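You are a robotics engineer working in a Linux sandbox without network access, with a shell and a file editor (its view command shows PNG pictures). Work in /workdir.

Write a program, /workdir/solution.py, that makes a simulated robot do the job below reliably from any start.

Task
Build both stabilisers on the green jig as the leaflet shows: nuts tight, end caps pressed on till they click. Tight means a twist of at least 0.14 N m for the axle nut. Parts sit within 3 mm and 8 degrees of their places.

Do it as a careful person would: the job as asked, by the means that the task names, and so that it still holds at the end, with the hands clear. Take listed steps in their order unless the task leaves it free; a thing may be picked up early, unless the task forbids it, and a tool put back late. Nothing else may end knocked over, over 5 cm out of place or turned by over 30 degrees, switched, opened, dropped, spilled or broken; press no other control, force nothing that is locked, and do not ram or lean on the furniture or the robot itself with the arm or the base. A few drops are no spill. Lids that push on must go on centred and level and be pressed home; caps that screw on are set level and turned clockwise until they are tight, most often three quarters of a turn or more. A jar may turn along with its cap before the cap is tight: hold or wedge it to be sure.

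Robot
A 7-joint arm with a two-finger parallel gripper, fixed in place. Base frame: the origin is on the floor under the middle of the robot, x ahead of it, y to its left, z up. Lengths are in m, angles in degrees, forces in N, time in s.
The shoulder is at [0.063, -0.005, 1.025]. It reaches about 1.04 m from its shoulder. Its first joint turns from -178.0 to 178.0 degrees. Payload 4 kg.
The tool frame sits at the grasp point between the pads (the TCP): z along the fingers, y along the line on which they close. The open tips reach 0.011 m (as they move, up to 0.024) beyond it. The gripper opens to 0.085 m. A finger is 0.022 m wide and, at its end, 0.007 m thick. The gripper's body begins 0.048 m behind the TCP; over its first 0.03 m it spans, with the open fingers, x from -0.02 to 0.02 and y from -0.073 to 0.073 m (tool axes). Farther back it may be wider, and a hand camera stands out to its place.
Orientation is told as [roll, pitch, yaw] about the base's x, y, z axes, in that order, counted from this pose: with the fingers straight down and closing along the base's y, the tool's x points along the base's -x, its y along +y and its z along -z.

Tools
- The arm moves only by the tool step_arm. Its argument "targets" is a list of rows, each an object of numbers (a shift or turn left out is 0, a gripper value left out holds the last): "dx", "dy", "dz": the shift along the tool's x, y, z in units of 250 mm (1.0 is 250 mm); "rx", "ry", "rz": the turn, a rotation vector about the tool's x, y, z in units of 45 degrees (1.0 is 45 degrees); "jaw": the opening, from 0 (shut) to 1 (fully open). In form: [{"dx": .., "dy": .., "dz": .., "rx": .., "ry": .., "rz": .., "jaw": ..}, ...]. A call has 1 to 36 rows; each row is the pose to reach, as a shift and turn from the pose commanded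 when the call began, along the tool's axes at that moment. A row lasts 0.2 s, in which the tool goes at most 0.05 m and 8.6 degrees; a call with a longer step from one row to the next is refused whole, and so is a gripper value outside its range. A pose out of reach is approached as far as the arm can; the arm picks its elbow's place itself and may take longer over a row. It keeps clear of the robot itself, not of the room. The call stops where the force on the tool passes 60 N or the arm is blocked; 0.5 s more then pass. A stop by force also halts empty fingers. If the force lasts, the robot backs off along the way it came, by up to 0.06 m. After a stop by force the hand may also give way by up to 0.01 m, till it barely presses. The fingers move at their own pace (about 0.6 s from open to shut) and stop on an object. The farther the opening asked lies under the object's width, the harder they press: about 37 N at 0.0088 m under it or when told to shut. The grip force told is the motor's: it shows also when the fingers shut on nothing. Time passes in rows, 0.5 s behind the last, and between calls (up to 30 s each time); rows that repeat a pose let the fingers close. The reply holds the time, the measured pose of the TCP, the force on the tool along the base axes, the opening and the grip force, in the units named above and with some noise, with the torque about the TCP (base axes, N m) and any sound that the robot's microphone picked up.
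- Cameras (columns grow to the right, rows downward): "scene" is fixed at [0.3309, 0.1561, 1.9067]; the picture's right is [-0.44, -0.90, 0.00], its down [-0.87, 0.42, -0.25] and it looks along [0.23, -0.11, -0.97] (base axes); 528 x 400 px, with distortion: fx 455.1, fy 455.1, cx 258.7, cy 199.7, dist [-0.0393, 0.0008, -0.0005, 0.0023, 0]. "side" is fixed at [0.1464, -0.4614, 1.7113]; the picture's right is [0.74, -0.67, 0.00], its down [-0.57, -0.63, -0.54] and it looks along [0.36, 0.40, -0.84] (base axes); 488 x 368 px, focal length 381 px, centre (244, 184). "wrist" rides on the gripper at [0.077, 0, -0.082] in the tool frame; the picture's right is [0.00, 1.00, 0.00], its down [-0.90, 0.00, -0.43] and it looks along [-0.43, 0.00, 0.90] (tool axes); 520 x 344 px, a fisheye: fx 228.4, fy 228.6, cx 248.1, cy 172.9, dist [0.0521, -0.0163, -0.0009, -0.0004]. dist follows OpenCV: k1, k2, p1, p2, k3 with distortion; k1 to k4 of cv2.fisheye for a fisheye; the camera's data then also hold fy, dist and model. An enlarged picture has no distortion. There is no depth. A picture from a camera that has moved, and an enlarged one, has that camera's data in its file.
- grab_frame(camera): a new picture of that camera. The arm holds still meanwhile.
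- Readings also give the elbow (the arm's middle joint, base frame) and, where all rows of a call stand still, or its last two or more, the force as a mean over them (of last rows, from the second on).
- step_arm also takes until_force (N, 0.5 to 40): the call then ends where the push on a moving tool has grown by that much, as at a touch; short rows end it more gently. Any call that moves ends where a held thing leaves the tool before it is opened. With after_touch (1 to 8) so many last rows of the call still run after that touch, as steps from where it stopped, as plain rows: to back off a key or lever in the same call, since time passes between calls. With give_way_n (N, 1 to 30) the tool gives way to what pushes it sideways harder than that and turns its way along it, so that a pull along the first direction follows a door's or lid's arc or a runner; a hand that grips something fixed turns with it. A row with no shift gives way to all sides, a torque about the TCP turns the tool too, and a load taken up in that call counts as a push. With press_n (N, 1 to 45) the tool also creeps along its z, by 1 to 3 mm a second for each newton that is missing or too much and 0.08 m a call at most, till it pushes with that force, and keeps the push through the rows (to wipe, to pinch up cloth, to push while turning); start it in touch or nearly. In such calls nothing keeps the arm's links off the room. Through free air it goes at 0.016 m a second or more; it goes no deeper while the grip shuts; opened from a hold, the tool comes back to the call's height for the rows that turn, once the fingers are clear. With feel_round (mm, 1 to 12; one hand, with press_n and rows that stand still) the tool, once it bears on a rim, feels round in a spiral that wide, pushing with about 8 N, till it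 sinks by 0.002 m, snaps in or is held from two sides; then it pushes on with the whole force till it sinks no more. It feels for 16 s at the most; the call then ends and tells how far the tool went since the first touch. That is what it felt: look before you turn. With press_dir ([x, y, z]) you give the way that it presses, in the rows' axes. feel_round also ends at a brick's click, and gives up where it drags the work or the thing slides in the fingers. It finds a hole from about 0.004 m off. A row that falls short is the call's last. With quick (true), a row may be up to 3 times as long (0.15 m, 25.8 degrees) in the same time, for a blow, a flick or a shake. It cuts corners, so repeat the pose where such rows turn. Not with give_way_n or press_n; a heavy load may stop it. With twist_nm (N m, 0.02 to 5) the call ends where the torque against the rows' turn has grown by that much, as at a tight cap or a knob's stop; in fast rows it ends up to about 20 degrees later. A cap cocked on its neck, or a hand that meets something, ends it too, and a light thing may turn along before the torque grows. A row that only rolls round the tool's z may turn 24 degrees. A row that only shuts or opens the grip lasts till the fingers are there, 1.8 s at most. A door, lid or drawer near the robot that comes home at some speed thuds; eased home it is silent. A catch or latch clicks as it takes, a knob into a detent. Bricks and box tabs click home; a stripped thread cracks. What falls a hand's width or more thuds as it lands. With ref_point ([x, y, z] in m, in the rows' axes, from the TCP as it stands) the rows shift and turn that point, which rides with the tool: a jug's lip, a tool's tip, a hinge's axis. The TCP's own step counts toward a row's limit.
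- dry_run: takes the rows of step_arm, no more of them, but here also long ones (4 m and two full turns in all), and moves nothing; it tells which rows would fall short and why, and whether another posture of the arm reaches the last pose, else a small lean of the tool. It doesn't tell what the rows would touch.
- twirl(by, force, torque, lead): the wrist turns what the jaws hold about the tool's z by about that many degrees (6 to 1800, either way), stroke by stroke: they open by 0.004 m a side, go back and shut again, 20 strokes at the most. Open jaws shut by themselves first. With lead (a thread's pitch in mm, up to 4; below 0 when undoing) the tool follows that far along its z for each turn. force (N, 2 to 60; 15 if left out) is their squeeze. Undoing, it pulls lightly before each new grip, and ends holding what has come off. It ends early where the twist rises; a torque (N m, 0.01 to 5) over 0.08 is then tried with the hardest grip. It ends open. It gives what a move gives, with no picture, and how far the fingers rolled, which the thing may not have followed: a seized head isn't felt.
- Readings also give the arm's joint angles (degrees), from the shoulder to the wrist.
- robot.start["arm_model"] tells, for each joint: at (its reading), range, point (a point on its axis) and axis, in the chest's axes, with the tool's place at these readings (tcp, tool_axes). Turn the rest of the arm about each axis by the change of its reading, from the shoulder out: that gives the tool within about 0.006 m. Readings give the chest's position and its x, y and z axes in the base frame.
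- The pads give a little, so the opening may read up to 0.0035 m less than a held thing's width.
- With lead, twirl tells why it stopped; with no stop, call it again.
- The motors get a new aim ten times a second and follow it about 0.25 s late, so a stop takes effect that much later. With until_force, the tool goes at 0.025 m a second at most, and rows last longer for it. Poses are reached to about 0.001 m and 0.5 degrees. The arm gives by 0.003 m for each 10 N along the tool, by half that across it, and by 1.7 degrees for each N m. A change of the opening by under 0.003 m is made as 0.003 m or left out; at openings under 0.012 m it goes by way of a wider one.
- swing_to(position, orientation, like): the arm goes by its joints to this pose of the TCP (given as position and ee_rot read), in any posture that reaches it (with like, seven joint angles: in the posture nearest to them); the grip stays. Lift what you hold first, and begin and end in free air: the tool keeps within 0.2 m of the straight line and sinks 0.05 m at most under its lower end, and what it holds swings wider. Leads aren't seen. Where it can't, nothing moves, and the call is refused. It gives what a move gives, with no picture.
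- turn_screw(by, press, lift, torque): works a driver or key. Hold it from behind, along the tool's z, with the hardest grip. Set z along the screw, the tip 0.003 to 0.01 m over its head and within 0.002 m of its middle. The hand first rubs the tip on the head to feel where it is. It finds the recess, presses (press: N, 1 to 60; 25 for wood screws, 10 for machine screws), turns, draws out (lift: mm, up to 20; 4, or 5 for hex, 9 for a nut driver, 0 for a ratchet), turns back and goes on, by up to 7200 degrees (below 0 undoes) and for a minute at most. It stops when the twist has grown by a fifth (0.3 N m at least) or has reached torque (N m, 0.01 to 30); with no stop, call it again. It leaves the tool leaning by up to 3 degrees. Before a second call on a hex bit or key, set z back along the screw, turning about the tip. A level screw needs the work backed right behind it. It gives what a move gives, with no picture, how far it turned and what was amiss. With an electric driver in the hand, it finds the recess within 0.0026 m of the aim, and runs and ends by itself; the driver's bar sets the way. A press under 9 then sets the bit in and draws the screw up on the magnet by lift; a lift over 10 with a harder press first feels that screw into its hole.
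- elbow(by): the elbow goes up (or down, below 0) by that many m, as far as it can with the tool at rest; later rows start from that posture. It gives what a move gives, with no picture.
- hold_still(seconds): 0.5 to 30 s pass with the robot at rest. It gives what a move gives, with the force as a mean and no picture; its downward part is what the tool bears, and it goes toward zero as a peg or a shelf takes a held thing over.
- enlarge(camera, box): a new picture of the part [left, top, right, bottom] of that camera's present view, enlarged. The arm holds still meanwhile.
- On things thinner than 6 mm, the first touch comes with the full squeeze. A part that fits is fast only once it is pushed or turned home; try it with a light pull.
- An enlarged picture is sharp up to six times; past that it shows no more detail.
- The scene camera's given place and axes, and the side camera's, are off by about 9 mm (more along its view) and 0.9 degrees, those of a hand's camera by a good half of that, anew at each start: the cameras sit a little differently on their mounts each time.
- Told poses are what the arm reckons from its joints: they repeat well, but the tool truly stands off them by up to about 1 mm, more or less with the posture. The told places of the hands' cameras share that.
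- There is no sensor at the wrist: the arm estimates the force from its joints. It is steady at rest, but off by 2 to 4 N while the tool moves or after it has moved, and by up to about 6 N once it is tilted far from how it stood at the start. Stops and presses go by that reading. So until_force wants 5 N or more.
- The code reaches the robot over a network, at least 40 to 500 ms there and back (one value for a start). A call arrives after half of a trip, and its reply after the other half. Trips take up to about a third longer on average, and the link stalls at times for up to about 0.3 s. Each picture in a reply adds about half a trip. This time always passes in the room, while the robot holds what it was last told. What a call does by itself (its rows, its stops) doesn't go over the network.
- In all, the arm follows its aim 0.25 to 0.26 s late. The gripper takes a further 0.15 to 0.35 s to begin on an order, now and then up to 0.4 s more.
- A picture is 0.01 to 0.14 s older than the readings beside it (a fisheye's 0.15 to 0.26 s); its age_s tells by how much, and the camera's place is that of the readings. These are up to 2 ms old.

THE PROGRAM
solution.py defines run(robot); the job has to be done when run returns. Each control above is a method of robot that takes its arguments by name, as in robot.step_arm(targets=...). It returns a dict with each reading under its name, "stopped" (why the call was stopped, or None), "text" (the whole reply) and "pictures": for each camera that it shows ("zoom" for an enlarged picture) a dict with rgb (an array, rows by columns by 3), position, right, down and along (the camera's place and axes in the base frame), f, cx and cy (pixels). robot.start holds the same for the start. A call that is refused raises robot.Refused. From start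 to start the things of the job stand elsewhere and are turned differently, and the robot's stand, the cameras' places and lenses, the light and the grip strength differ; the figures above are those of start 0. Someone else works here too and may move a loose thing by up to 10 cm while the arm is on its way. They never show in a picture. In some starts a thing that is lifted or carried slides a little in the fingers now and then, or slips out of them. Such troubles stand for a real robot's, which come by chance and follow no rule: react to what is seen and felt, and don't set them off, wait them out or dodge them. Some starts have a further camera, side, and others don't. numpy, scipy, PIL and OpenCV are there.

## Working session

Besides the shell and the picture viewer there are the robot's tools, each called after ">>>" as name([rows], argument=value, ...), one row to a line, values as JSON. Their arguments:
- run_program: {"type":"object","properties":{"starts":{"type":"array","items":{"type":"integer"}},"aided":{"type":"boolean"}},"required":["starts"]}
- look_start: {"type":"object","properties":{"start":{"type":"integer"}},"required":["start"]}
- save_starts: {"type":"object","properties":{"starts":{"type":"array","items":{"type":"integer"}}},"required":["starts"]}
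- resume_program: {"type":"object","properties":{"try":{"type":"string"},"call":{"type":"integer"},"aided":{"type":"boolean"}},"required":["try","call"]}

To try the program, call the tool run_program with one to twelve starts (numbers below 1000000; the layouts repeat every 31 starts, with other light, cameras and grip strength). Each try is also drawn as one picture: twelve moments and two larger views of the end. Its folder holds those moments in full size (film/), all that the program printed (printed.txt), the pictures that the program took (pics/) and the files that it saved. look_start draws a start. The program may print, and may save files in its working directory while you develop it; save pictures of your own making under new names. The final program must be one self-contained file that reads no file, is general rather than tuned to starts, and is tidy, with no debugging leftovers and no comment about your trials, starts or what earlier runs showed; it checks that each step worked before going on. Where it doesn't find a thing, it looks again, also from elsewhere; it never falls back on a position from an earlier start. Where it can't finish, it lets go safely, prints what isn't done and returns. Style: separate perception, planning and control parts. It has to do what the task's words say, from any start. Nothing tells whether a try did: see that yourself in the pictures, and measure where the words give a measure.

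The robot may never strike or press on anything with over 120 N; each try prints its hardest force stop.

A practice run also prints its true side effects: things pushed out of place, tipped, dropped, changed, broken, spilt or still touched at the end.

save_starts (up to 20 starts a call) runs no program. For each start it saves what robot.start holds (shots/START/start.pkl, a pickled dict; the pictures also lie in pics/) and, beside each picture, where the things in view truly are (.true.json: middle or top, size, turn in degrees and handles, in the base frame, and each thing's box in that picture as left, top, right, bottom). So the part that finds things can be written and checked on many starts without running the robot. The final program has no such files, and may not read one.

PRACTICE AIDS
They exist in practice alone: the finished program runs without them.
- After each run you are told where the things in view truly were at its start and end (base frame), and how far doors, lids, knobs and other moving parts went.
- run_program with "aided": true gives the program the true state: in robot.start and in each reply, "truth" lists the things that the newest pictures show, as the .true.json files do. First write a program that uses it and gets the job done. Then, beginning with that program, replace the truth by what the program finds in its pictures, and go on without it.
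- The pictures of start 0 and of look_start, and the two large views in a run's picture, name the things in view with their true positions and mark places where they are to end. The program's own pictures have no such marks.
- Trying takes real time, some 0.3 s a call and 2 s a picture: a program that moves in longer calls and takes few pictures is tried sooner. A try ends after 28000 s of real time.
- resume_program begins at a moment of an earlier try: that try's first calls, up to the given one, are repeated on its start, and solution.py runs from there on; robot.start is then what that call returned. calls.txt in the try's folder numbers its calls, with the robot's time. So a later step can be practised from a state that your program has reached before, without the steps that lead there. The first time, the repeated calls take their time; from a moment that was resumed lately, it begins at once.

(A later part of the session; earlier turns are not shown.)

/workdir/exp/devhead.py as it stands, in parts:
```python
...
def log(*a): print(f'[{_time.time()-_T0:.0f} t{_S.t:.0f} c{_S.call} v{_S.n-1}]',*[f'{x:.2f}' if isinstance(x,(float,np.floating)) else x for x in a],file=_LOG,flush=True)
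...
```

```bash
cd /workdir && cat > tools/lg.sh <<'E'
#!/bin/sh
sed -E 's/^\[[0-9]+ /[/; s/the force on the tool changed by as much as was asked/FORCE/; s/stopped in row/stop/' /workdir/runs/$1/log.txt | tr -s ' ' | cut -c1-${2:-200}
E
sh tools/lg.sh 012_start40 | grep -B4 -A12 "missed the nut"; echo; sh tools/lg.sh 012_start34 | grep -B3 -A4 "missed the nut"; echo; sh tools/lg.sh 012_start44 | grep -B5 -A9 "slipped";  echo; sh tools/lg.sh 012_start46 | tail -n +4
```

```text
[t766 c453 v89] tip 0.51 [ 0.2 -0.9]
[t766 c453 v89] onbolt nut 0.84 [ 0.5 0.3 10.6 -0.1 0.1 -0.2]
[t766 c453 v89] FIT nut right
[t776 c459 v91] pinpoint nut 0.89@322,-243 z -22.19 [ 0.6 -0.2 -0.2]
[t789 c465 v91] MISHAP the fingers missed the nut
[t789 c465 v91] FIT nut right
[t792 c469 v93] found 2 views 1 nut 0.72@383,-229
[t802 c475 v95] pinpoint nut 0.87@384,-229 z -22.21 [ 0.3 -0.2 -0.2]
[t812 c480 v95] picked lean -0.10 [-0.7 0. 24.8] op 16.80 42.70 [-1.2 43.3 2.3 92.9 -2.7 44.1 50.8]
[t813 c481 v95] said: stop 4: the held thing left the tool; the commanded pose is now the measured one [ 2.4 -0.3 -1.6] op 0.00
[t813 c481 v95] MISHAP the nut slipped out of the fingers
[t813 c481 v95] FIT nut right
[t817 c485 v97] found 2 views 1 nut 0.85@385,-229
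[t828 c491 v99] pinpoint nut 0.89@385,-229 z -21.62 [ 0.3 -0.1 0.4]
[t837 c496 v99] picked lean 0.00 [ 0.4 0. 25.9] op 16.80 42.50 [-4. 43.3 -2.3 92.5 2.4 44.2 45.7]
[t842 c499 v100] held nut 0.64 [ 0.8 0.5 -0.6 0.1 0.1 -0.1]
[t842 c499 v100] tip 0.41 [-0.3 -1.2]

[t787 c453 v88] onbolt nut 0.89 [ 0.3 0.4 10.1 -0.2 0. -0. ]
[t787 c453 v88] FIT nut right
[t796 c459 v90] pinpoint nut 0.67@107,-234 z -21.67 [0.4 1.1 0.3]
[t808 c465 v90] MISHAP the fingers missed the nut
[t808 c465 v90] FIT nut right
[t811 c469 v92] found 2 views 2 nut 0.85@125,-155 cap 0.76@14,-156
[t821 c475 v94] pinpoint nut 0.80@125,-154 z -21.55 [0.2 0.5 0.4]
[t831 c480 v94] picked lean -0.10 [ 0.5 0. 25.4] op 16.80 28.90 [ 47.9 40.5 16.5 100.7 -16.4 41. -5. ]

[t552 c353 v72] tip 0.45 [-0.5 -0.9]
[t552 c353 v72] onbolt bracket 0.80 [ 0.2 -0.2 -1.2 -0.1 0.5 -0. ]
[t552 c353 v72] FIT bracket right
[t560 c359 v74] pinpoint bracket 0.75@200,-112 z 1.41 [0.3 0.7 1.5]
[t570 c364 v74] said: stop 4: the held thing left the tool; the commanded pose is now the measured one [-0.2 -0.5 -1.7] op 0.00
[t570 c364 v74] MISHAP the bracket slipped out of the fingers
[t570 c364 v74] FIT bracket right
[t573 c368 v76] found 2 views 3 bracket 0.87@200,-112 washer 0.92@294,-121 cap 0.63@298,-185
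[t582 c374 v78] pinpoint bracket 0.75@200,-112 z 1.52 [ 0.6 -0. 0.4]
[t592 c379 v78] picked lean -9.80 [-69.6 -0. 42.3] op 30.00 38.30 [ 20.8 36.3 -10.5 97.1 5.3 37.9 12.3]
[t596 c382 v79] held bracket 0.80 [ 0. 0.3 -0.4 -0.3 -0.2 -0.1]
[t596 c382 v79] tip 0.00 [-1.4 -1.3]
[t602 c386 v79] enter True [ 0.5 -0.1 -4.4] [-1.6 1.4 -0.8]
[t606 c389 v79] enter True [-0.4 0.2 -4.3] [-1.9 0. -1.1]
[t607 c390 v79] let go at [ 71.8 -49. 61.9] tilt 0.08 [-0.8 1.2 -0.1]
--
[t749 c488 v95] let go at [ 71.7 -48. 77.8] tilt 0.01 [0.1 2.1 0.1]
[t754 c493 v96] tip 0.51 [-0.5 -0.5]
[t754 c493 v96] onbolt nut 0.86 [ 0.8 0.4 10.7 -0.3 0.1 -0.1]
[t754 c493 v96] FIT cap (fetch only)
[t762 c499 v98] pinpoint cap 0.57@43,-194 z -22.43 [ 0.6 0.6 -0.2]
[t772 c505 v98] MISHAP the cap slipped out of the fingers
[t772 c505 v98] FIT cap (fetch only)
[t774 c506 v98] said: heard: thud, thud, thud, thud [-1.8 0.4 -0.6] op 85.20
[t775 c509 v100] found 2 views 0 
[t784 c515 v102] pinpoint cap 0.65@299,-184 z -10.61 [ 0.7 0.2 -0.4]
[t794 c521 v102] picked lean 0.00 [ 0.1 0. 26.4] op 17.50 37.80 [ 5.4 43. -17.7 93.4 16.4 46.4 36.7]
[t799 c524 v103] held cap 0.51 [ 0.1 0.3 -2.2 0. -1.5 0. ]
[t804 c526 v103] said: stop 1: FORCE; the commanded pose now lies on the row's line, as far along as the tool got [-0.7 -0.2 0.7] op 17.50
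[t805 c527 v103] let go at [ 0.2 -139.9 -19.8] tilt 0.06 [-0.5 -0.2 0.1]
[t808 c529 v103] set down cap 1.00@0,-140

[t125 c78 v31] found 14 views 18 bracket 0.84@197,-114 bracket 0.83@-192,-118 wheel 0.81@432,-110 wheel 0.80/t8@-523,-99 washer 0.95@-287,-126 washer 0.95@292,-117 washer 0.94@289,-67 washer 0.94@-286
[t125 c78 v31] FIT bolt left
[t166 c84 v33] head -0.00
[t166 c84 v33] pinpoint bolt 0.45/t60@-414,6 z -16.31 [-0.3 -2.6 6. ]
[t176 c88 v33] said: stop 1: FORCE; the commanded pose now lies on the row's line, as far along as the tool got [-0.2 -0.8 -0.1] op 25.30
[t180 c91 v33] MISHAP the fingers missed the bolt
[t180 c91 v33] FIT bolt left
[t184 c95 v35] found 2 views 2 bush 0.76@-339,-125 bolt 0.40/t57@-415,5
[t202 c101 v37] head -0.00
[t202 c101 v37] pinpoint bolt 0.49/t59@-414,6 z -14.60 [ 0.8 0.2 -3. ]
[t212 c105 v37] said: stop 1: FORCE; the commanded pose now lies on the row's line, as far along as the tool got [ 0.5 -0.6 -1. ] op 25.50
[t216 c108 v37] MISHAP the fingers missed the bolt
[t216 c108 v37] FIT bolt left
[t219 c112 v39] found 2 views 2 bush 0.77@-339,-125 bolt 0.40/t59@-415,5
[t238 c118 v41] head -1.00
[t238 c118 v41] pinpoint bolt 0.52/t59@-415,5 z -14.69 [ 0.3 -0.5 1.4]
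[t246 c121 v41] said: stop 1: FORCE; the commanded pose now lies on the row's line, as far along as the tool got [-0.2 -0.5 -1. ] op 25.50
[t250 c124 v41] MISHAP the fingers missed the bolt
[t250 c124 v41] FIT bolt left
[t254 c128 v43] found 2 views 2 bush 0.77@-339,-125 bolt 0.41/t60@-415,5
[t274 c134 v45] head -1.00
[t274 c134 v45] pinpoint bolt 0.49/t59@-415,5 z -14.95 [ 0.1 -0.3 1. ]
[t283 c137 v45] said: stop 1: FORCE; the commanded pose now lies on the row's line, as far along as the tool got [ 0. -0.7 0.1] op 25.50
[t287 c140 v45] MISHAP the fingers missed the bolt
[t287 c140 v45] FIT bolt left
[t291 c144 v47] found 2 views 2 bush 0.77@-339,-125 bolt 0.41/t60@-415,5
[t311 c150 v49] head -0.00
[t311 c150 v49] pinpoint bolt 0.50/t59@-415,5 z -14.32 [ 0.1 -0.3 1.6]
[t324 c155 v49] picked lean -74.77 [-45.2 0. 31.7] op 9.50 31.30 [ 74.5 67.4 -12. 38.1 0.5 57. -8.3]
[t331 c158 v50] held bolt 0.62 [ 0.7 0.1 0.1 0.1 -0.7 0.2]
[t331 c159 v51] head 1.00
[t337 c161 v51] said: stop 1: FORCE; the commanded pose now lies on the row's line, as far along as the tool got [-2.1 -0.1 -2. ] op 9.50
[t338 c162 v51] let go at [ 8.5 -172.9 -0.4] tilt 85.30 [-3. -0.7 -2.2]
[t341 c164 v51] set down bolt 1.00/t90@-2,-129
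[t351 c170 v53] head 1.00
[t351 c170 v53] pinpoint bolt 0.27/t84@-2,-128 z -10.47 [1. 0.5 1.7]
[t351 c170 v53] found 2 views 1 bolt 0.42/t72@-1,-134
[t351 c170 v53] head 17.00
[t351 c170 v53] pinpoint bolt 0.23/t73@0,-136 z -17.16 [-1.2 -2. -2. ]
[t351 c170 v53] MISHAP the bolt is no longer where it was seen
[t351 c170 v53] FIT bolt left
[t358 c174 v55] found 2 views 2 nut 0.70@-23,-235 bolt 0.40/t79@-2,-130
[t376 c180 v57] head -0.00
[t376 c180 v57] pinpoint bolt 0.42/t77@-2,-130 z -11.97 [0.2 0.2 6.1]
[t376 c180 v57] found 2 views 1 bolt 0.38/t72@-1,-134
[t376 c180 v57] head -12.00
[t376 c180 v57] pinpoint bolt 0.25/t73@0,-136 z -17.23 [-1.3 -2. -2. ]
[t390 c185 v57] picked lean -49.95 [-36.1 -0. 46.1] op 9.50 31.70 [ 50. 61.6 -10.1 56.7 10.2 89. 0.3]
[t397 c188 v58] held bolt 0.48 [-0. 0.3 0.9 0.1 0.5 0.1]
[t397 c189 v59] head -30.00
[t404 c191 v59] let go at [ 30.5 -125.9 -11.4] tilt 84.67 [-0.3 -0.9 1. ]
[t407 c193 v59] set down bolt 1.00/t90@-9,-144
[t418 c199 v61] head 0.00
[t418 c199 v61] pinpoint bolt 0.52/t95@-10,-142 z -9.76 [ 0.3 1.9 -6.1]
[t430 c204 v61] picked lean -55.05 [-31. 0. 45.1] op 9.50 31.10 [ 69.1 49. -14.3 102.3 63.6 59. 32.9]
[t439 c207 v62] held bolt 0.59 [ 0.9 0.4 -0.4 -0. 0.2 -0.1]
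[t439 c208 v63] head -30.00
[t451 c210 v63] let go at [ 30.7 -125.9 -10.9] tilt 90.03 [0.4 0. 0. ]
[t455 c212 v63] set down bolt 1.00/t90@-9,-144
[t466 c218 v65] head 1.00
[t466 c218 v65] pinpoint bolt 0.46/t94@-10,-142 z -9.81 [ 0.8 2.5 -2.2]
[t478 c224 v65] picked lean -54.96 [-30.8 -0. 43.8] op 9.50 31.60 [ 67.4 49.3 -16.1 101.5 63.4 60.1 33.6]
[t482 c227 v66] held bolt 0.51 [ 0.8 0.5 -0.2 -0.1 -0.4 -0.1]
[t482 c228 v67] head -30.00
[t489 c230 v67] let go at [ 30.1 -125.5 -10.6] tilt 90.60 [ 0.2 -1. -0.2]
[t492 c232 v67] set down bolt 1.00/t90@-9,-144
[t503 c238 v69] head 20.00
[t503 c238 v69] pinpoint bolt 0.47/t95@-9,-144 z -9.55 [-0.2 -0.4 -2.2]
[t516 c244 v69] picked lean -54.68 [-30.2 0. 44.5] op 9.50 31.70 [ 67.8 49.6 -16.4 101.8 64.1 61. 31.4]
[t520 c247 v70] held bolt 0.53 [ 1. 0.5 0.2 -0.1 0.2 -0.1]
[t520 c248 v71] head -30.00
[t526 c250 v71] said: stop 1: the held thing left the tool; the commanded pose is now the measured one [-0.2 -1.3 -0.4] op 0.00
[t526 c250 v71] MISHAP the bolt slipped out of the fingers
[t526 c250 v71] FIT bolt left
[t531 c254 v73] found 2 views 2 nut 0.69@-23,-235 bolt 0.49/t94@-16,-141
[t546 c260 v75] head -0.00
[t546 c260 v75] pinpoint bolt 0.53/t95@-15,-141 z -10.00 [ 0.4 -0.6 -0.1]
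[t558 c266 v75] picked lean -55.03 [-30.4 0. 44.9] op 9.50 32.00 [ 67.8 50. -17.2 100.8 64.1 61.7 32.6]
[t563 c269 v76] held bolt 0.50 [ 1. 0.4 -0.6 -0. 0.4 -0.1]
[t563 c270 v77] head -30.00
[t570 c272 v77] let go at [ 30.7 -125.5 -11.2] tilt 89.69 [-1.2 -1.6 0. ]
[t573 c274 v77] set down bolt 1.00/t90@-9,-144
[t584 c280 v79] head -25.00
[t584 c280 v79] pinpoint bolt 0.50/t93@-9,-144 z -10.38 [ 0.4 -0.2 -2.2]
[t596 c285 v79] picked lean -55.18 [-35.4 -0. 47.7] op 9.50 31.60 [ 65.9 49.2 -18.4 101.2 62.9 60.8 33.4]
[t605 c288 v80] held bolt 0.53 [ 0.6 0.4 -0.4 -0. -0.9 -0. ]
[t605 c289 v81] head -30.00
[t617 c291 v81] let go at [-199.8 -0.1 -15.5] tilt 0.16 [-1.5 1.4 -2.2]
[t620 c293 v81] set down bolt 1.00@-200,0
[t620 c293 v81] CRASH Traceback (most recent call last):
 File "solution.py", line 1817, in run
 try: _run(robot)
 ~~~~^^^^^^^
 File "solution.py", line 1754, in run
 persist(builder, builder.fit, kind, height, builder.scene.stations[number])
 ~~~~~~~^^^^^^^^^^^^^^^^^^^^^^^^^^^^^^^^^^^^^^^^^^^^^^^^^^^^^^^^^^^^^^^^^^^^
 File "solution.py", line 1740, in persist
 return action(*arguments)
 File "solution.py", line 1824, in _fit2
 if kind is not CAP: return _fit(self,kind,height,station)
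 ~~~~^^^^^^^^^^^^^^^^^^^^^^^^^^
 File "solution.py", line 1774, in _w
 r=f(*a,**k)
 File "solution.py", line 1717, in fit
 self.fetch(kind, station)
 ~~~~~~~~~~^^^^^^^^^^^^^^^
 File "solution.py", line 1575, in fetch
 self.pick(part)
 ~~~~~~~~~^^^^^^
 File "solution.py", line 1774, in _w
 r=f(*a,**k)
 File "solution.py", line 1506, in pick
 self.examine(part)
 ~~~~~~~~~~~~^^^^^^
 File "solution.py", line 1482, in examine
 self.view_from(part.middle, 190 + shape.radius, roll - np.copysign(70, roll), 0)
 ~~~~~~~~~~~~~~^^^^^^^^^^^^^^^^^^^^^^^^^^^^^^^^^^^^^^^^^^^^^^^^^^^^^^^^^^^^^^^^^^
 File "solution.py", line 1379, in view_from
 self.travel(self.planner.viewpoint(self.camera.mount, point, distance, roll, lean))
 ~~~~~~~~~~~^^^^^^^^^^^^^^^^^^^^^^^^^^^^^^^^^^^^^^^^^^^^^^^^^^^^^^^^^^^^^^^^^^^^^^^^
 File "solution.py", line 1359, in travel
 arm.raise_elbow()
 ~~~~~~~~~~~~~~~^^
 File "solution.py", line 1773, in _w
 b=before(*a,**k) if before else None
 ~~~~~~^^^^^^^^
 File "solution.py", line 1791, in <lambda>
 _wrap(Arm,'raise_elbow',lambda r,b,s: log('elbow',b,s.arm.joints),lambda s:s.arm.joints)
 ^^^^^
AttributeError: 'Arm' object has no attribute 'arm'. Did you mean: 'aim'?
```

```bash
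cd /workdir && ls && cat build.sh && wc -l src/*.py exp/*.py tools/*
```

```text
__pycache__
build.sh
exp
pics
runs
shots
solution.py
src
start0
tmp
tools
#!/bin/sh
cd /workdir; cat src/*.py "$@" > solution.py; python -m py_compile solution.py
    18 src/00_head.py
   224 src/10_geometry.py
   127 src/20_models.py
   222 src/30_fit.py
    49 src/40_scene.py
    31 src/42_calibrate.py
   229 src/44_find.py
   287 src/50_plan.py
   139 src/60_arm.py
   138 src/65_cell.py
   295 src/70_job.py
    60 exp/devhead.py
    17 exp/e1.py
    37 exp/e2.py
    37 exp/e3.py
    37 exp/e4.py
    19 exp/e5.py
    31 exp/lib0.py
    15 exp/m1.py
    24 exp/m2.py
    95 exp/mlib.py
     6 exp/s1.py
     7 exp/short.py
    14 tools/det.py
     1 tools/det.sh
   108 tools/dev.py
     2 tools/lg.sh
    14 tools/mont.py
    10 tools/show.py
    13 tools/truth.py
  2306 total
```

```bash
cd /workdir && cat src/00_head.py src/10_geometry.py src/20_models.py
```

```text
"""Builds the two stabilisers on the green jig, in the order of the leaflet.

Lengths are in mm and angles in degrees; poses are 4 x 4 matrices. The file has five
parts: geometry and part models, perception, planning, control, and the job itself.
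"""
import functools
import itertools
import operator
from collections import Counter
from dataclasses import dataclass

import cv2
import numpy as np
from scipy import ndimage
from scipy.optimize import least_squares
from scipy.spatial.distance import cdist
from scipy.spatial.transform import Rotation


# ======================================================================================
# Geometry
# ======================================================================================

UP = np.array([0.0, 0.0, 1.0])
LEVEL = np.eye(3)[:2]
inverse = np.linalg.inv
norm = np.linalg.norm
first = operator.itemgetter(0)


def frame(axes, place):
    pose = np.eye(4)
    pose[:3, :3], pose[:3, 3] = axes, place
    return pose


def shift(x=0.0, y=0.0, z=0.0):
    return frame(np.eye(3), (x, y, z))


def turn(axis, degrees):
    i, j = {"x": (1, 2), "y": (2, 0), "z": (0, 1)}[axis]
    c, s = np.cos(np.radians(degrees)), np.sin(np.radians(degrees))
    pose = np.eye(4)
    pose[i, i], pose[i, j], pose[j, i], pose[j, j] = c, -s, s, c
    return pose


def small_motion(values):
    """The pose for a shift (three values) and a rotation vector (three values)."""
    return frame(Rotation.from_rotvec(values[3:], degrees=True).as_matrix(), values[:3])


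def motion_values(pose):
    return np.r_[pose[:3, 3], Rotation.from_matrix(pose[:3, :3]).as_rotvec(degrees=True)]


def placed(pose, points):
    return np.asarray(points, float) @ pose[:3, :3].T + pose[:3, 3]


def unit(vectors):
    return vectors / np.maximum(norm(vectors, axis=-1, keepdims=True), 1e-9)


def heading(vector):
    return np.degrees(np.arctan2(vector[1], vector[0]))


def wrapped(angle, period=360.0):
    return (angle + period / 2) % period - period / 2


def angle_between(a, b):
    return np.degrees(np.arccos(np.clip(unit(a) @ unit(b), -1, 1)))


def tilt_of(pose):
    return angle_between(pose[:3, 2], UP)


def swing(a, b):
    """The shortest rotation that takes direction a to direction b."""
    return Rotation.from_rotvec(unit(np.cross(a, b)) * angle_between(a, b), degrees=True).as_matrix()


def levelled(pose):
    return frame(swing(pose[:3, 2], UP) @ pose[:3, :3], pose[:3, 3])


def raised(pose, height):
    return shift(z=height) @ pose


def along(a, b, step):
    """Evenly spaced points between a and b."""
    a, b = np.asarray(a, float), np.asarray(b, float)
    count = max(1, int(round(norm(b - a) / step)))
    return a + (b - a) * ((np.arange(count) + 0.5) / count)[:, None]


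class Round:
    """A body of revolution about z with a convex section: (radius, height) pairs from below."""

    def __init__(self, *profile, bore=0.0, at=np.eye(4)):
        self.at, self.back = at, inverse(at)
        self.starts = np.array([(bore, profile[0][1]), *profile, (bore, profile[-1][1])], float)
        self.ends = np.roll(self.starts, -1, 0)
        if not bore:
            self.starts, self.ends = self.starts[:-1], self.ends[:-1]
        self.normals = unit(self.ends - self.starts) @ [[0, -1], [1, 0]]
        self.offsets = (self.normals * self.ends).sum(1)

    def distance(self, points, overshoot=0.0):
        local = placed(self.back, points)
        radius, height = np.hypot(local[..., 0], local[..., 1]), local[..., 2]
        return np.max([radius * n[0] + height * n[1] - offset - overshoot * abs(n[1])
                       for n, offset in zip(self.normals, self.offsets)], axis=0)

    def _ring(self, radius, height, step):
        angles = np.linspace(0, 2 * np.pi, 4 * int(np.pi * radius / step / 2 + 1), endpoint=False)
        outward = np.c_[np.cos(angles), np.sin(angles), np.zeros(len(angles))]
        return radius * outward + height * UP, outward

    def edges(self, eye, step):
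        """Points and tangents of the creases, and of the outline as seen from the eye."""
        eye = placed(self.back, eye)
        points, tangents = [], []
        for corner, below, above in zip(self.ends, self.normals, np.roll(self.normals, -1, 0)):
            ring, outward = self._ring(*corner, step)
            facing = [((eye - ring) * (n[0] * outward + n[1] * UP)).sum(1) > 0 for n in (below, above)]
            drawn = ((facing[0] != facing[1]) | (below @ above < 0.85)) & (corner[0] > 0)
            points.append(ring[drawn])
            tangents.append(np.cross(UP, outward[drawn]))
        for a, b, n, offset in zip(self.starts, self.ends, self.normals, self.offsets):
            cosine = (offset - n[1] * eye[2]) / (n[0] * np.hypot(*eye[:2]) + 1e-9)
            for side in (-1, 1) if abs(cosine) < 1 else ():
                angle = np.arctan2(eye[1], eye[0]) + side * np.arccos(cosine)
                plane = np.array([[np.cos(angle), np.sin(angle), 0], UP])
                points.append(along(a, b, step) @ plane)
                tangents.append(np.tile(unit(b - a) @ plane, (len(points[-1]), 1)))
        return placed(self.at, np.vstack(points)), np.vstack(tangents) @ self.at[:3, :3].T

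    def skin(self, step):
        """Points and normals spread over the surface."""
        points, normals = [], []
        for a, b, n in zip(self.starts, self.ends, self.normals):
            for radius, height in along(a, b, step):
                ring, outward = self._ring(radius, height, step)
                points.append(ring)
                normals.append(n[0] * outward + n[1] * UP)
        return placed(self.at, np.vstack(points)), np.vstack(normals) @ self.at[:3, :3].T


class Prism:
    """A convex polygon (corners anticlockwise) drawn out along z from low to high."""

    def __init__(self, corners, low, high, at=np.eye(4)):
        corners = np.array(corners, float)
        self.foot, self.top = (placed(at, np.c_[corners, np.full(len(corners), z)]) for z in (low, high))
        axis = at[:3, 2]
        walls = unit(np.cross(np.roll(self.foot, -1, 0) - self.foot, axis))
        self.normals = np.vstack([walls, -axis, axis])
        self.offsets = (self.normals * np.vstack([self.foot, self.foot[0], self.top[0]])).sum(1)
        self.is_end = np.r_[np.zeros(len(walls)), 1, 1]

    def distance(self, points, overshoot=0.0):
        return (self.normals @ points.T - (self.offsets + overshoot * self.is_end)[:, None]).max(0)

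    def edges(self, eye, step):
        lines = [*zip(self.foot, np.roll(self.foot, -1, 0)), *zip(self.top, np.roll(self.top, -1, 0)),
                 *zip(self.foot, self.top)]
        points = [along(a, b, step) for a, b in lines]
        tangents = [np.tile(unit(b - a), (len(p), 1)) for (a, b), p in zip(lines, points)]
        return np.vstack(points), np.vstack(tangents)

    def skin(self, step):
        following = np.roll(np.arange(len(self.foot)), -1)
        faces = [np.array([self.foot[i], self.foot[j], self.top[j], self.top[i]]) for i, j in enumerate(following)]
        points, normals = [], []
        for face, normal in zip([*faces, self.foot, self.top], self.normals):
            side = unit(face[1] - face[0])
            axes = np.array([side, np.cross(normal, side)])
            flat = (face - face[0]) @ axes.T
            spans = [along([low], [high], step)[:, 0] for low, high in zip(flat.min(0), flat.max(0))]
            grid = face[0] + np.array(list(itertools.product(*spans))) @ axes
            points.append(grid[self.distance(grid) < 0.01])
            normals.append(np.tile(normal, (len(points[-1]), 1)))
        return np.vstack(points), np.vstack(normals)


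def tube(radius, low, high, x=0.0, y=0.0, bore=0.0):
    return Round((radius, low), (radius, high), bore=bore, at=shift(x, y))


def box(xs, ys, zs, at=np.eye(4)):
    (x0, x1), (y0, y1) = sorted(xs), sorted(ys)
    return Prism([(x0, y0), (x1, y0), (x1, y1), (x0, y1)], *sorted(zs), at=at)


def hexagon(across_flats, low, high):
    """A hexagonal prism with two flats facing along x."""
    angles = np.radians(np.arange(30, 390, 60))
    return Prism(across_flats / np.sqrt(3) * np.c_[np.cos(angles), np.sin(angles)], low, high)


class Shape:
    """Solids joined together, less some holes."""

    def __init__(self, solids, holes=(), step=1.0, spacing=1.8):
        self.solids, self.holes, self.step, self.spacing = list(solids), list(holes), step, spacing
        points, normals = map(np.vstack, zip(*(solid.skin(spacing) for solid in self.solids)))
        outside = (self.distance(points + 0.2 * normals) > 0.1) & (self.distance(points) < 0.05)
        self.points, self.normals = points[outside], normals[outside]
        rims = np.vstack([solid.edges(1e4 * UP, spacing)[0] for solid in self.solids])
        self.hull = np.vstack([self.points, rims])
        self.low, self.high = self.hull.min(0), self.hull.max(0)
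        self.middle = (self.low + self.high) / 2
        self.radius = norm(self.hull - self.middle, axis=1).max()

    def distance(self, points):
        """Signed distance from the surface; beside corners it errs on the near side."""
        distance = np.min([solid.distance(points) for solid in self.solids], axis=0)
        for hole in self.holes:
            distance = np.maximum(distance, -hole.distance(points, overshoot=0.5))
        return distance

    def hides(self, points, eye):
        """Which of the points this shape hides from the eye."""
        rays = unit(eye - points) + 1e-12
        crossings = (np.array([self.low - 0.1, self.high + 0.1])[..., None] - points.T) / rays.T
        enter, leave = np.maximum(crossings.min(0).max(0), 0), crossings.max(0).min(0)
        lengths = enter[:, None] + np.r_[0.4, 1:12:1.2, 12:2 * self.radius:min(2 * self.step, 3.5)]
        ray, sample = np.nonzero(lengths < leave[:, None])
        inside = self.distance(points[ray] + lengths[ray, sample, None] * rays[ray]) < -0.04
        return np.bincount(ray[inside], minlength=len(points)) > 0

    def visible_edges(self, eye, step):
        points, tangents = map(np.vstack, zip(*(body.edges(eye, step) for body in self.solids + self.holes)))
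        seen = (np.abs(self.distance(points)) < 0.05) & ~self.hides(points, eye)
        return points[seen], tangents[seen]



# ======================================================================================
# Models of the parts, the jig, the kit boards and the hand
# ======================================================================================

SIDEWAYS = frame([[0, 0, 1], [1, 0, 0], [0, 1, 0]], (0, 0, 0))  # draws a (y, z) section out along x
POINTING_DOWN = turn("y", 180)
FULL_OPENING = 85.0

PLATE_HEIGHT = 22.0
SOCKET_HEIGHT = 7.5
SOCKETS = [(-72.0, -48.0), (72.0, -48.0)]
POST_OFFSET = 130.0
POST_HEIGHT = 121.0
PIN_TOP = 134.0
BOARD_HEIGHT = 12.0
BOLT_LENGTH = 88.6
BRACKET_RISE = 60.3
THREAD_LEAD = 1.5
TIGHTENING_TORQUE = 0.25  # N m


@dataclass(eq=False)
class Kind:
    """A kind of part. Its frame has z along the bolt, from the face that goes down."""
    name: str
    shape: Shape
    colours: tuple
    width: float  # between the pads
    grip: tuple  # the ends (y, z) of the line that the pads should cover
    leans: tuple  # the least and the greatest lean of the hand with which it can be fitted
    period: int = 0  # the turn about z after which it looks the same; 0 if it is round
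    reversible: bool = False

    @property
    def height(self):
        return self.shape.high[2]


def _wheel():
    rim = tube(44.9, 0, 24.6, bore=40.8)
    tyre = Round((52.9, 0), (57.5, 6.3), (57.5, 18.3), (52.9, 24.6), bore=44.9)
    return Shape([tube(16, 0, 37, bore=7.5), rim, tyre], step=1.5)


def _bracket():
    start, foot, knee, end, rise, thickness, mitre = -16.1, 31.7, 93.3, 149.5, BRACKET_RISE, 3.9, 1.6
    under = [(start, 0), (foot, 0), (knee, rise), (end, rise)]
    over = [(y - mitre * (y in (foot, knee)), z + thickness) for y, z in under]
    lengths = [Prism([under[i], under[i + 1], over[i + 1], over[i]], -15, 15, SIDEWAYS) for i in range(3)]
    return Shape(lengths, [tube(5.6, 0, thickness), tube(5.9, rise, rise + thickness, y=POST_OFFSET)], step=1.5)


def _bolt():
    shank = Round((4.9, 8.6), (4.9, BOLT_LENGTH - 1), (4, BOLT_LENGTH))
    return Shape([hexagon(17, 0, 7.2), tube(11.5, 7.2, 8.6), shank])


def _cap():
    dome = [(9 * np.cos(angle), 12 + 6 * np.sin(angle)) for angle in np.radians(np.arange(0, 90, 14))]
    return Shape([Round((9, 0), *dome)], [tube(5, 0, 11)], step=0.7)


def _ring(radius, bore, height):
    return Shape([tube(radius, 0, height, bore=bore)], step=0.7)


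STEEL = ("steel", "white")
BOLT = Kind("bolt", _bolt(), STEEL, 9.8, ((0, 33), (0, 61)), (0, 0), period=60)
BUSH = Kind("bush", _ring(6.95, 5.3, 38), ("brass",), 13.9, ((0, 18), (0, 38)), (-35, 10), reversible=True)
WHEEL = Kind("wheel", _wheel(), STEEL + ("black",), 32.0, ((0, 24), (0, 37)), (-40, 10))
WASHER = Kind("washer", _ring(12, 5.4, 2.5), STEEL, 24.0, ((0, -3), (0, 5.5)), (-30, 10), reversible=True)
SPACER = Kind("spacer", _ring(9.5, 5.4, 12), ("blue",), 19.0, ((0, 2), (0, 12)), (-35, 10), reversible=True)
BRACKET = Kind("bracket", _bracket(), ("black", "steel"), 30.0, ((58, 28.5), (72, 42)), (-30, -10), period=360)
NUT = Kind("nut", Shape([hexagon(17.05, 0, 10)], [tube(5.25, 0, 10)], step=0.7), STEEL, 17.0,
           ((0, 2), (0, 10)), (-30, 10), period=60, reversible=True)
CAP = Kind("cap", _cap(), ("red",), 18.0, ((0, 3), (0, 12)), (-20, 10))

# The leaflet's steps, each with the height of the part's seat above the jig's plate.
STEPS = [(BOLT, 0.0), (BUSH, 8.6), (WHEEL, 8.6), (WASHER, 46.6), (SPACER, 49.1),
         (BRACKET, 61.1), (WASHER, 65.1), (NUT, 67.6), (CAP, 78.0)]

# The jig's frame lies in the middle of the plate's top, with y from the sockets to the posts.
SOCKET = Shape([tube(17, 0, SOCKET_HEIGHT)], [hexagon(17.75, 0, SOCKET_HEIGHT)])
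JIG = Shape([box((-140, 140), (-100, 100), (-PLATE_HEIGHT, 0)),
             *(tube(17, 0, SOCKET_HEIGHT, x, y) for x, y in SOCKETS),
             *(tube(11, 0, POST_HEIGHT, x, y + POST_OFFSET) for x, y in SOCKETS),
             *(tube(4.5, POST_HEIGHT, PIN_TOP, x, y + POST_OFFSET) for x, y in SOCKETS)], step=5)
BOLT_HEAD = Shape([hexagon(17, 0, 7.2), tube(11.8, 7.2, 8.6)])
BOLT_TIP = Shape([Round((4.9, -8), (4.9, -1), (4, 0))], step=0.4)


@functools.cache
def board_shape(side):
    """A kit board with its rests and pegs. The left one (side -1) mirrors the right one."""
    def block(x, y, half_x, half_y, height):
        return box((side * x - half_x, side * x + half_x), (y - half_y, y + half_y), (0, height))

    return Shape([box((-165, 165), (-80, 80), (-BOARD_HEIGHT, 0)), tube(14.3, 0, 6, side * 10, 45, bore=10.5),
                  *(tube(3.5, 0, 6, side * x, -50) for x in (-90, -40, 12)),
                  block(-40, 0, 2.8, 15, 9), block(-40, 50, 2.8, 15, 9),
                  block(-135, -45, 10, 12, 12), block(-135, 58, 10, 6, 72)], step=2.5)


def tip_reach(opening):
    """How far the finger tips stand beyond the TCP; they swing on 57 mm links."""
    return np.sqrt(57.15 ** 2 - (opening / 2 - 4.9) ** 2) - 32.8


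@functools.cache
def finger_shape(narrow, wide):
    """The room, in the tool's frame, that the fingers sweep between two openings."""
    tip, inner, outer = tip_reach(narrow), narrow / 2, wide / 2
    return Shape([solid for side in (-1, 1) for solid in (
        box((-11, 11), (side * inner, side * (outer + 7)), (tip - 38, tip)),
        box((-13.5, 13.5), (side * (inner + 7), side * (outer + 14.5)), (tip - 48, tip - 6.5)))], step=2, spacing=3)


@functools.cache
def hand_shape(opening):
    """The hand behind the fingers: knuckles, body and camera."""
    knuckle, back = opening / 2 + 30, tip_reach(opening) - 48
    section = [(-75, -90), (75, -90), (75, -60), (knuckle, back), (-knuckle, back), (-75, -60)]
    gap = box((-30, 30), (-opening / 2 - 12, opening / 2 + 12), (-48, 0))
    return Shape([Prism(section, -20, 20, SIDEWAYS), tube(45, -320, -72), box((-62, 112), (-22, 22), (-175, -72))],
                 [gap], step=4, spacing=8)
```

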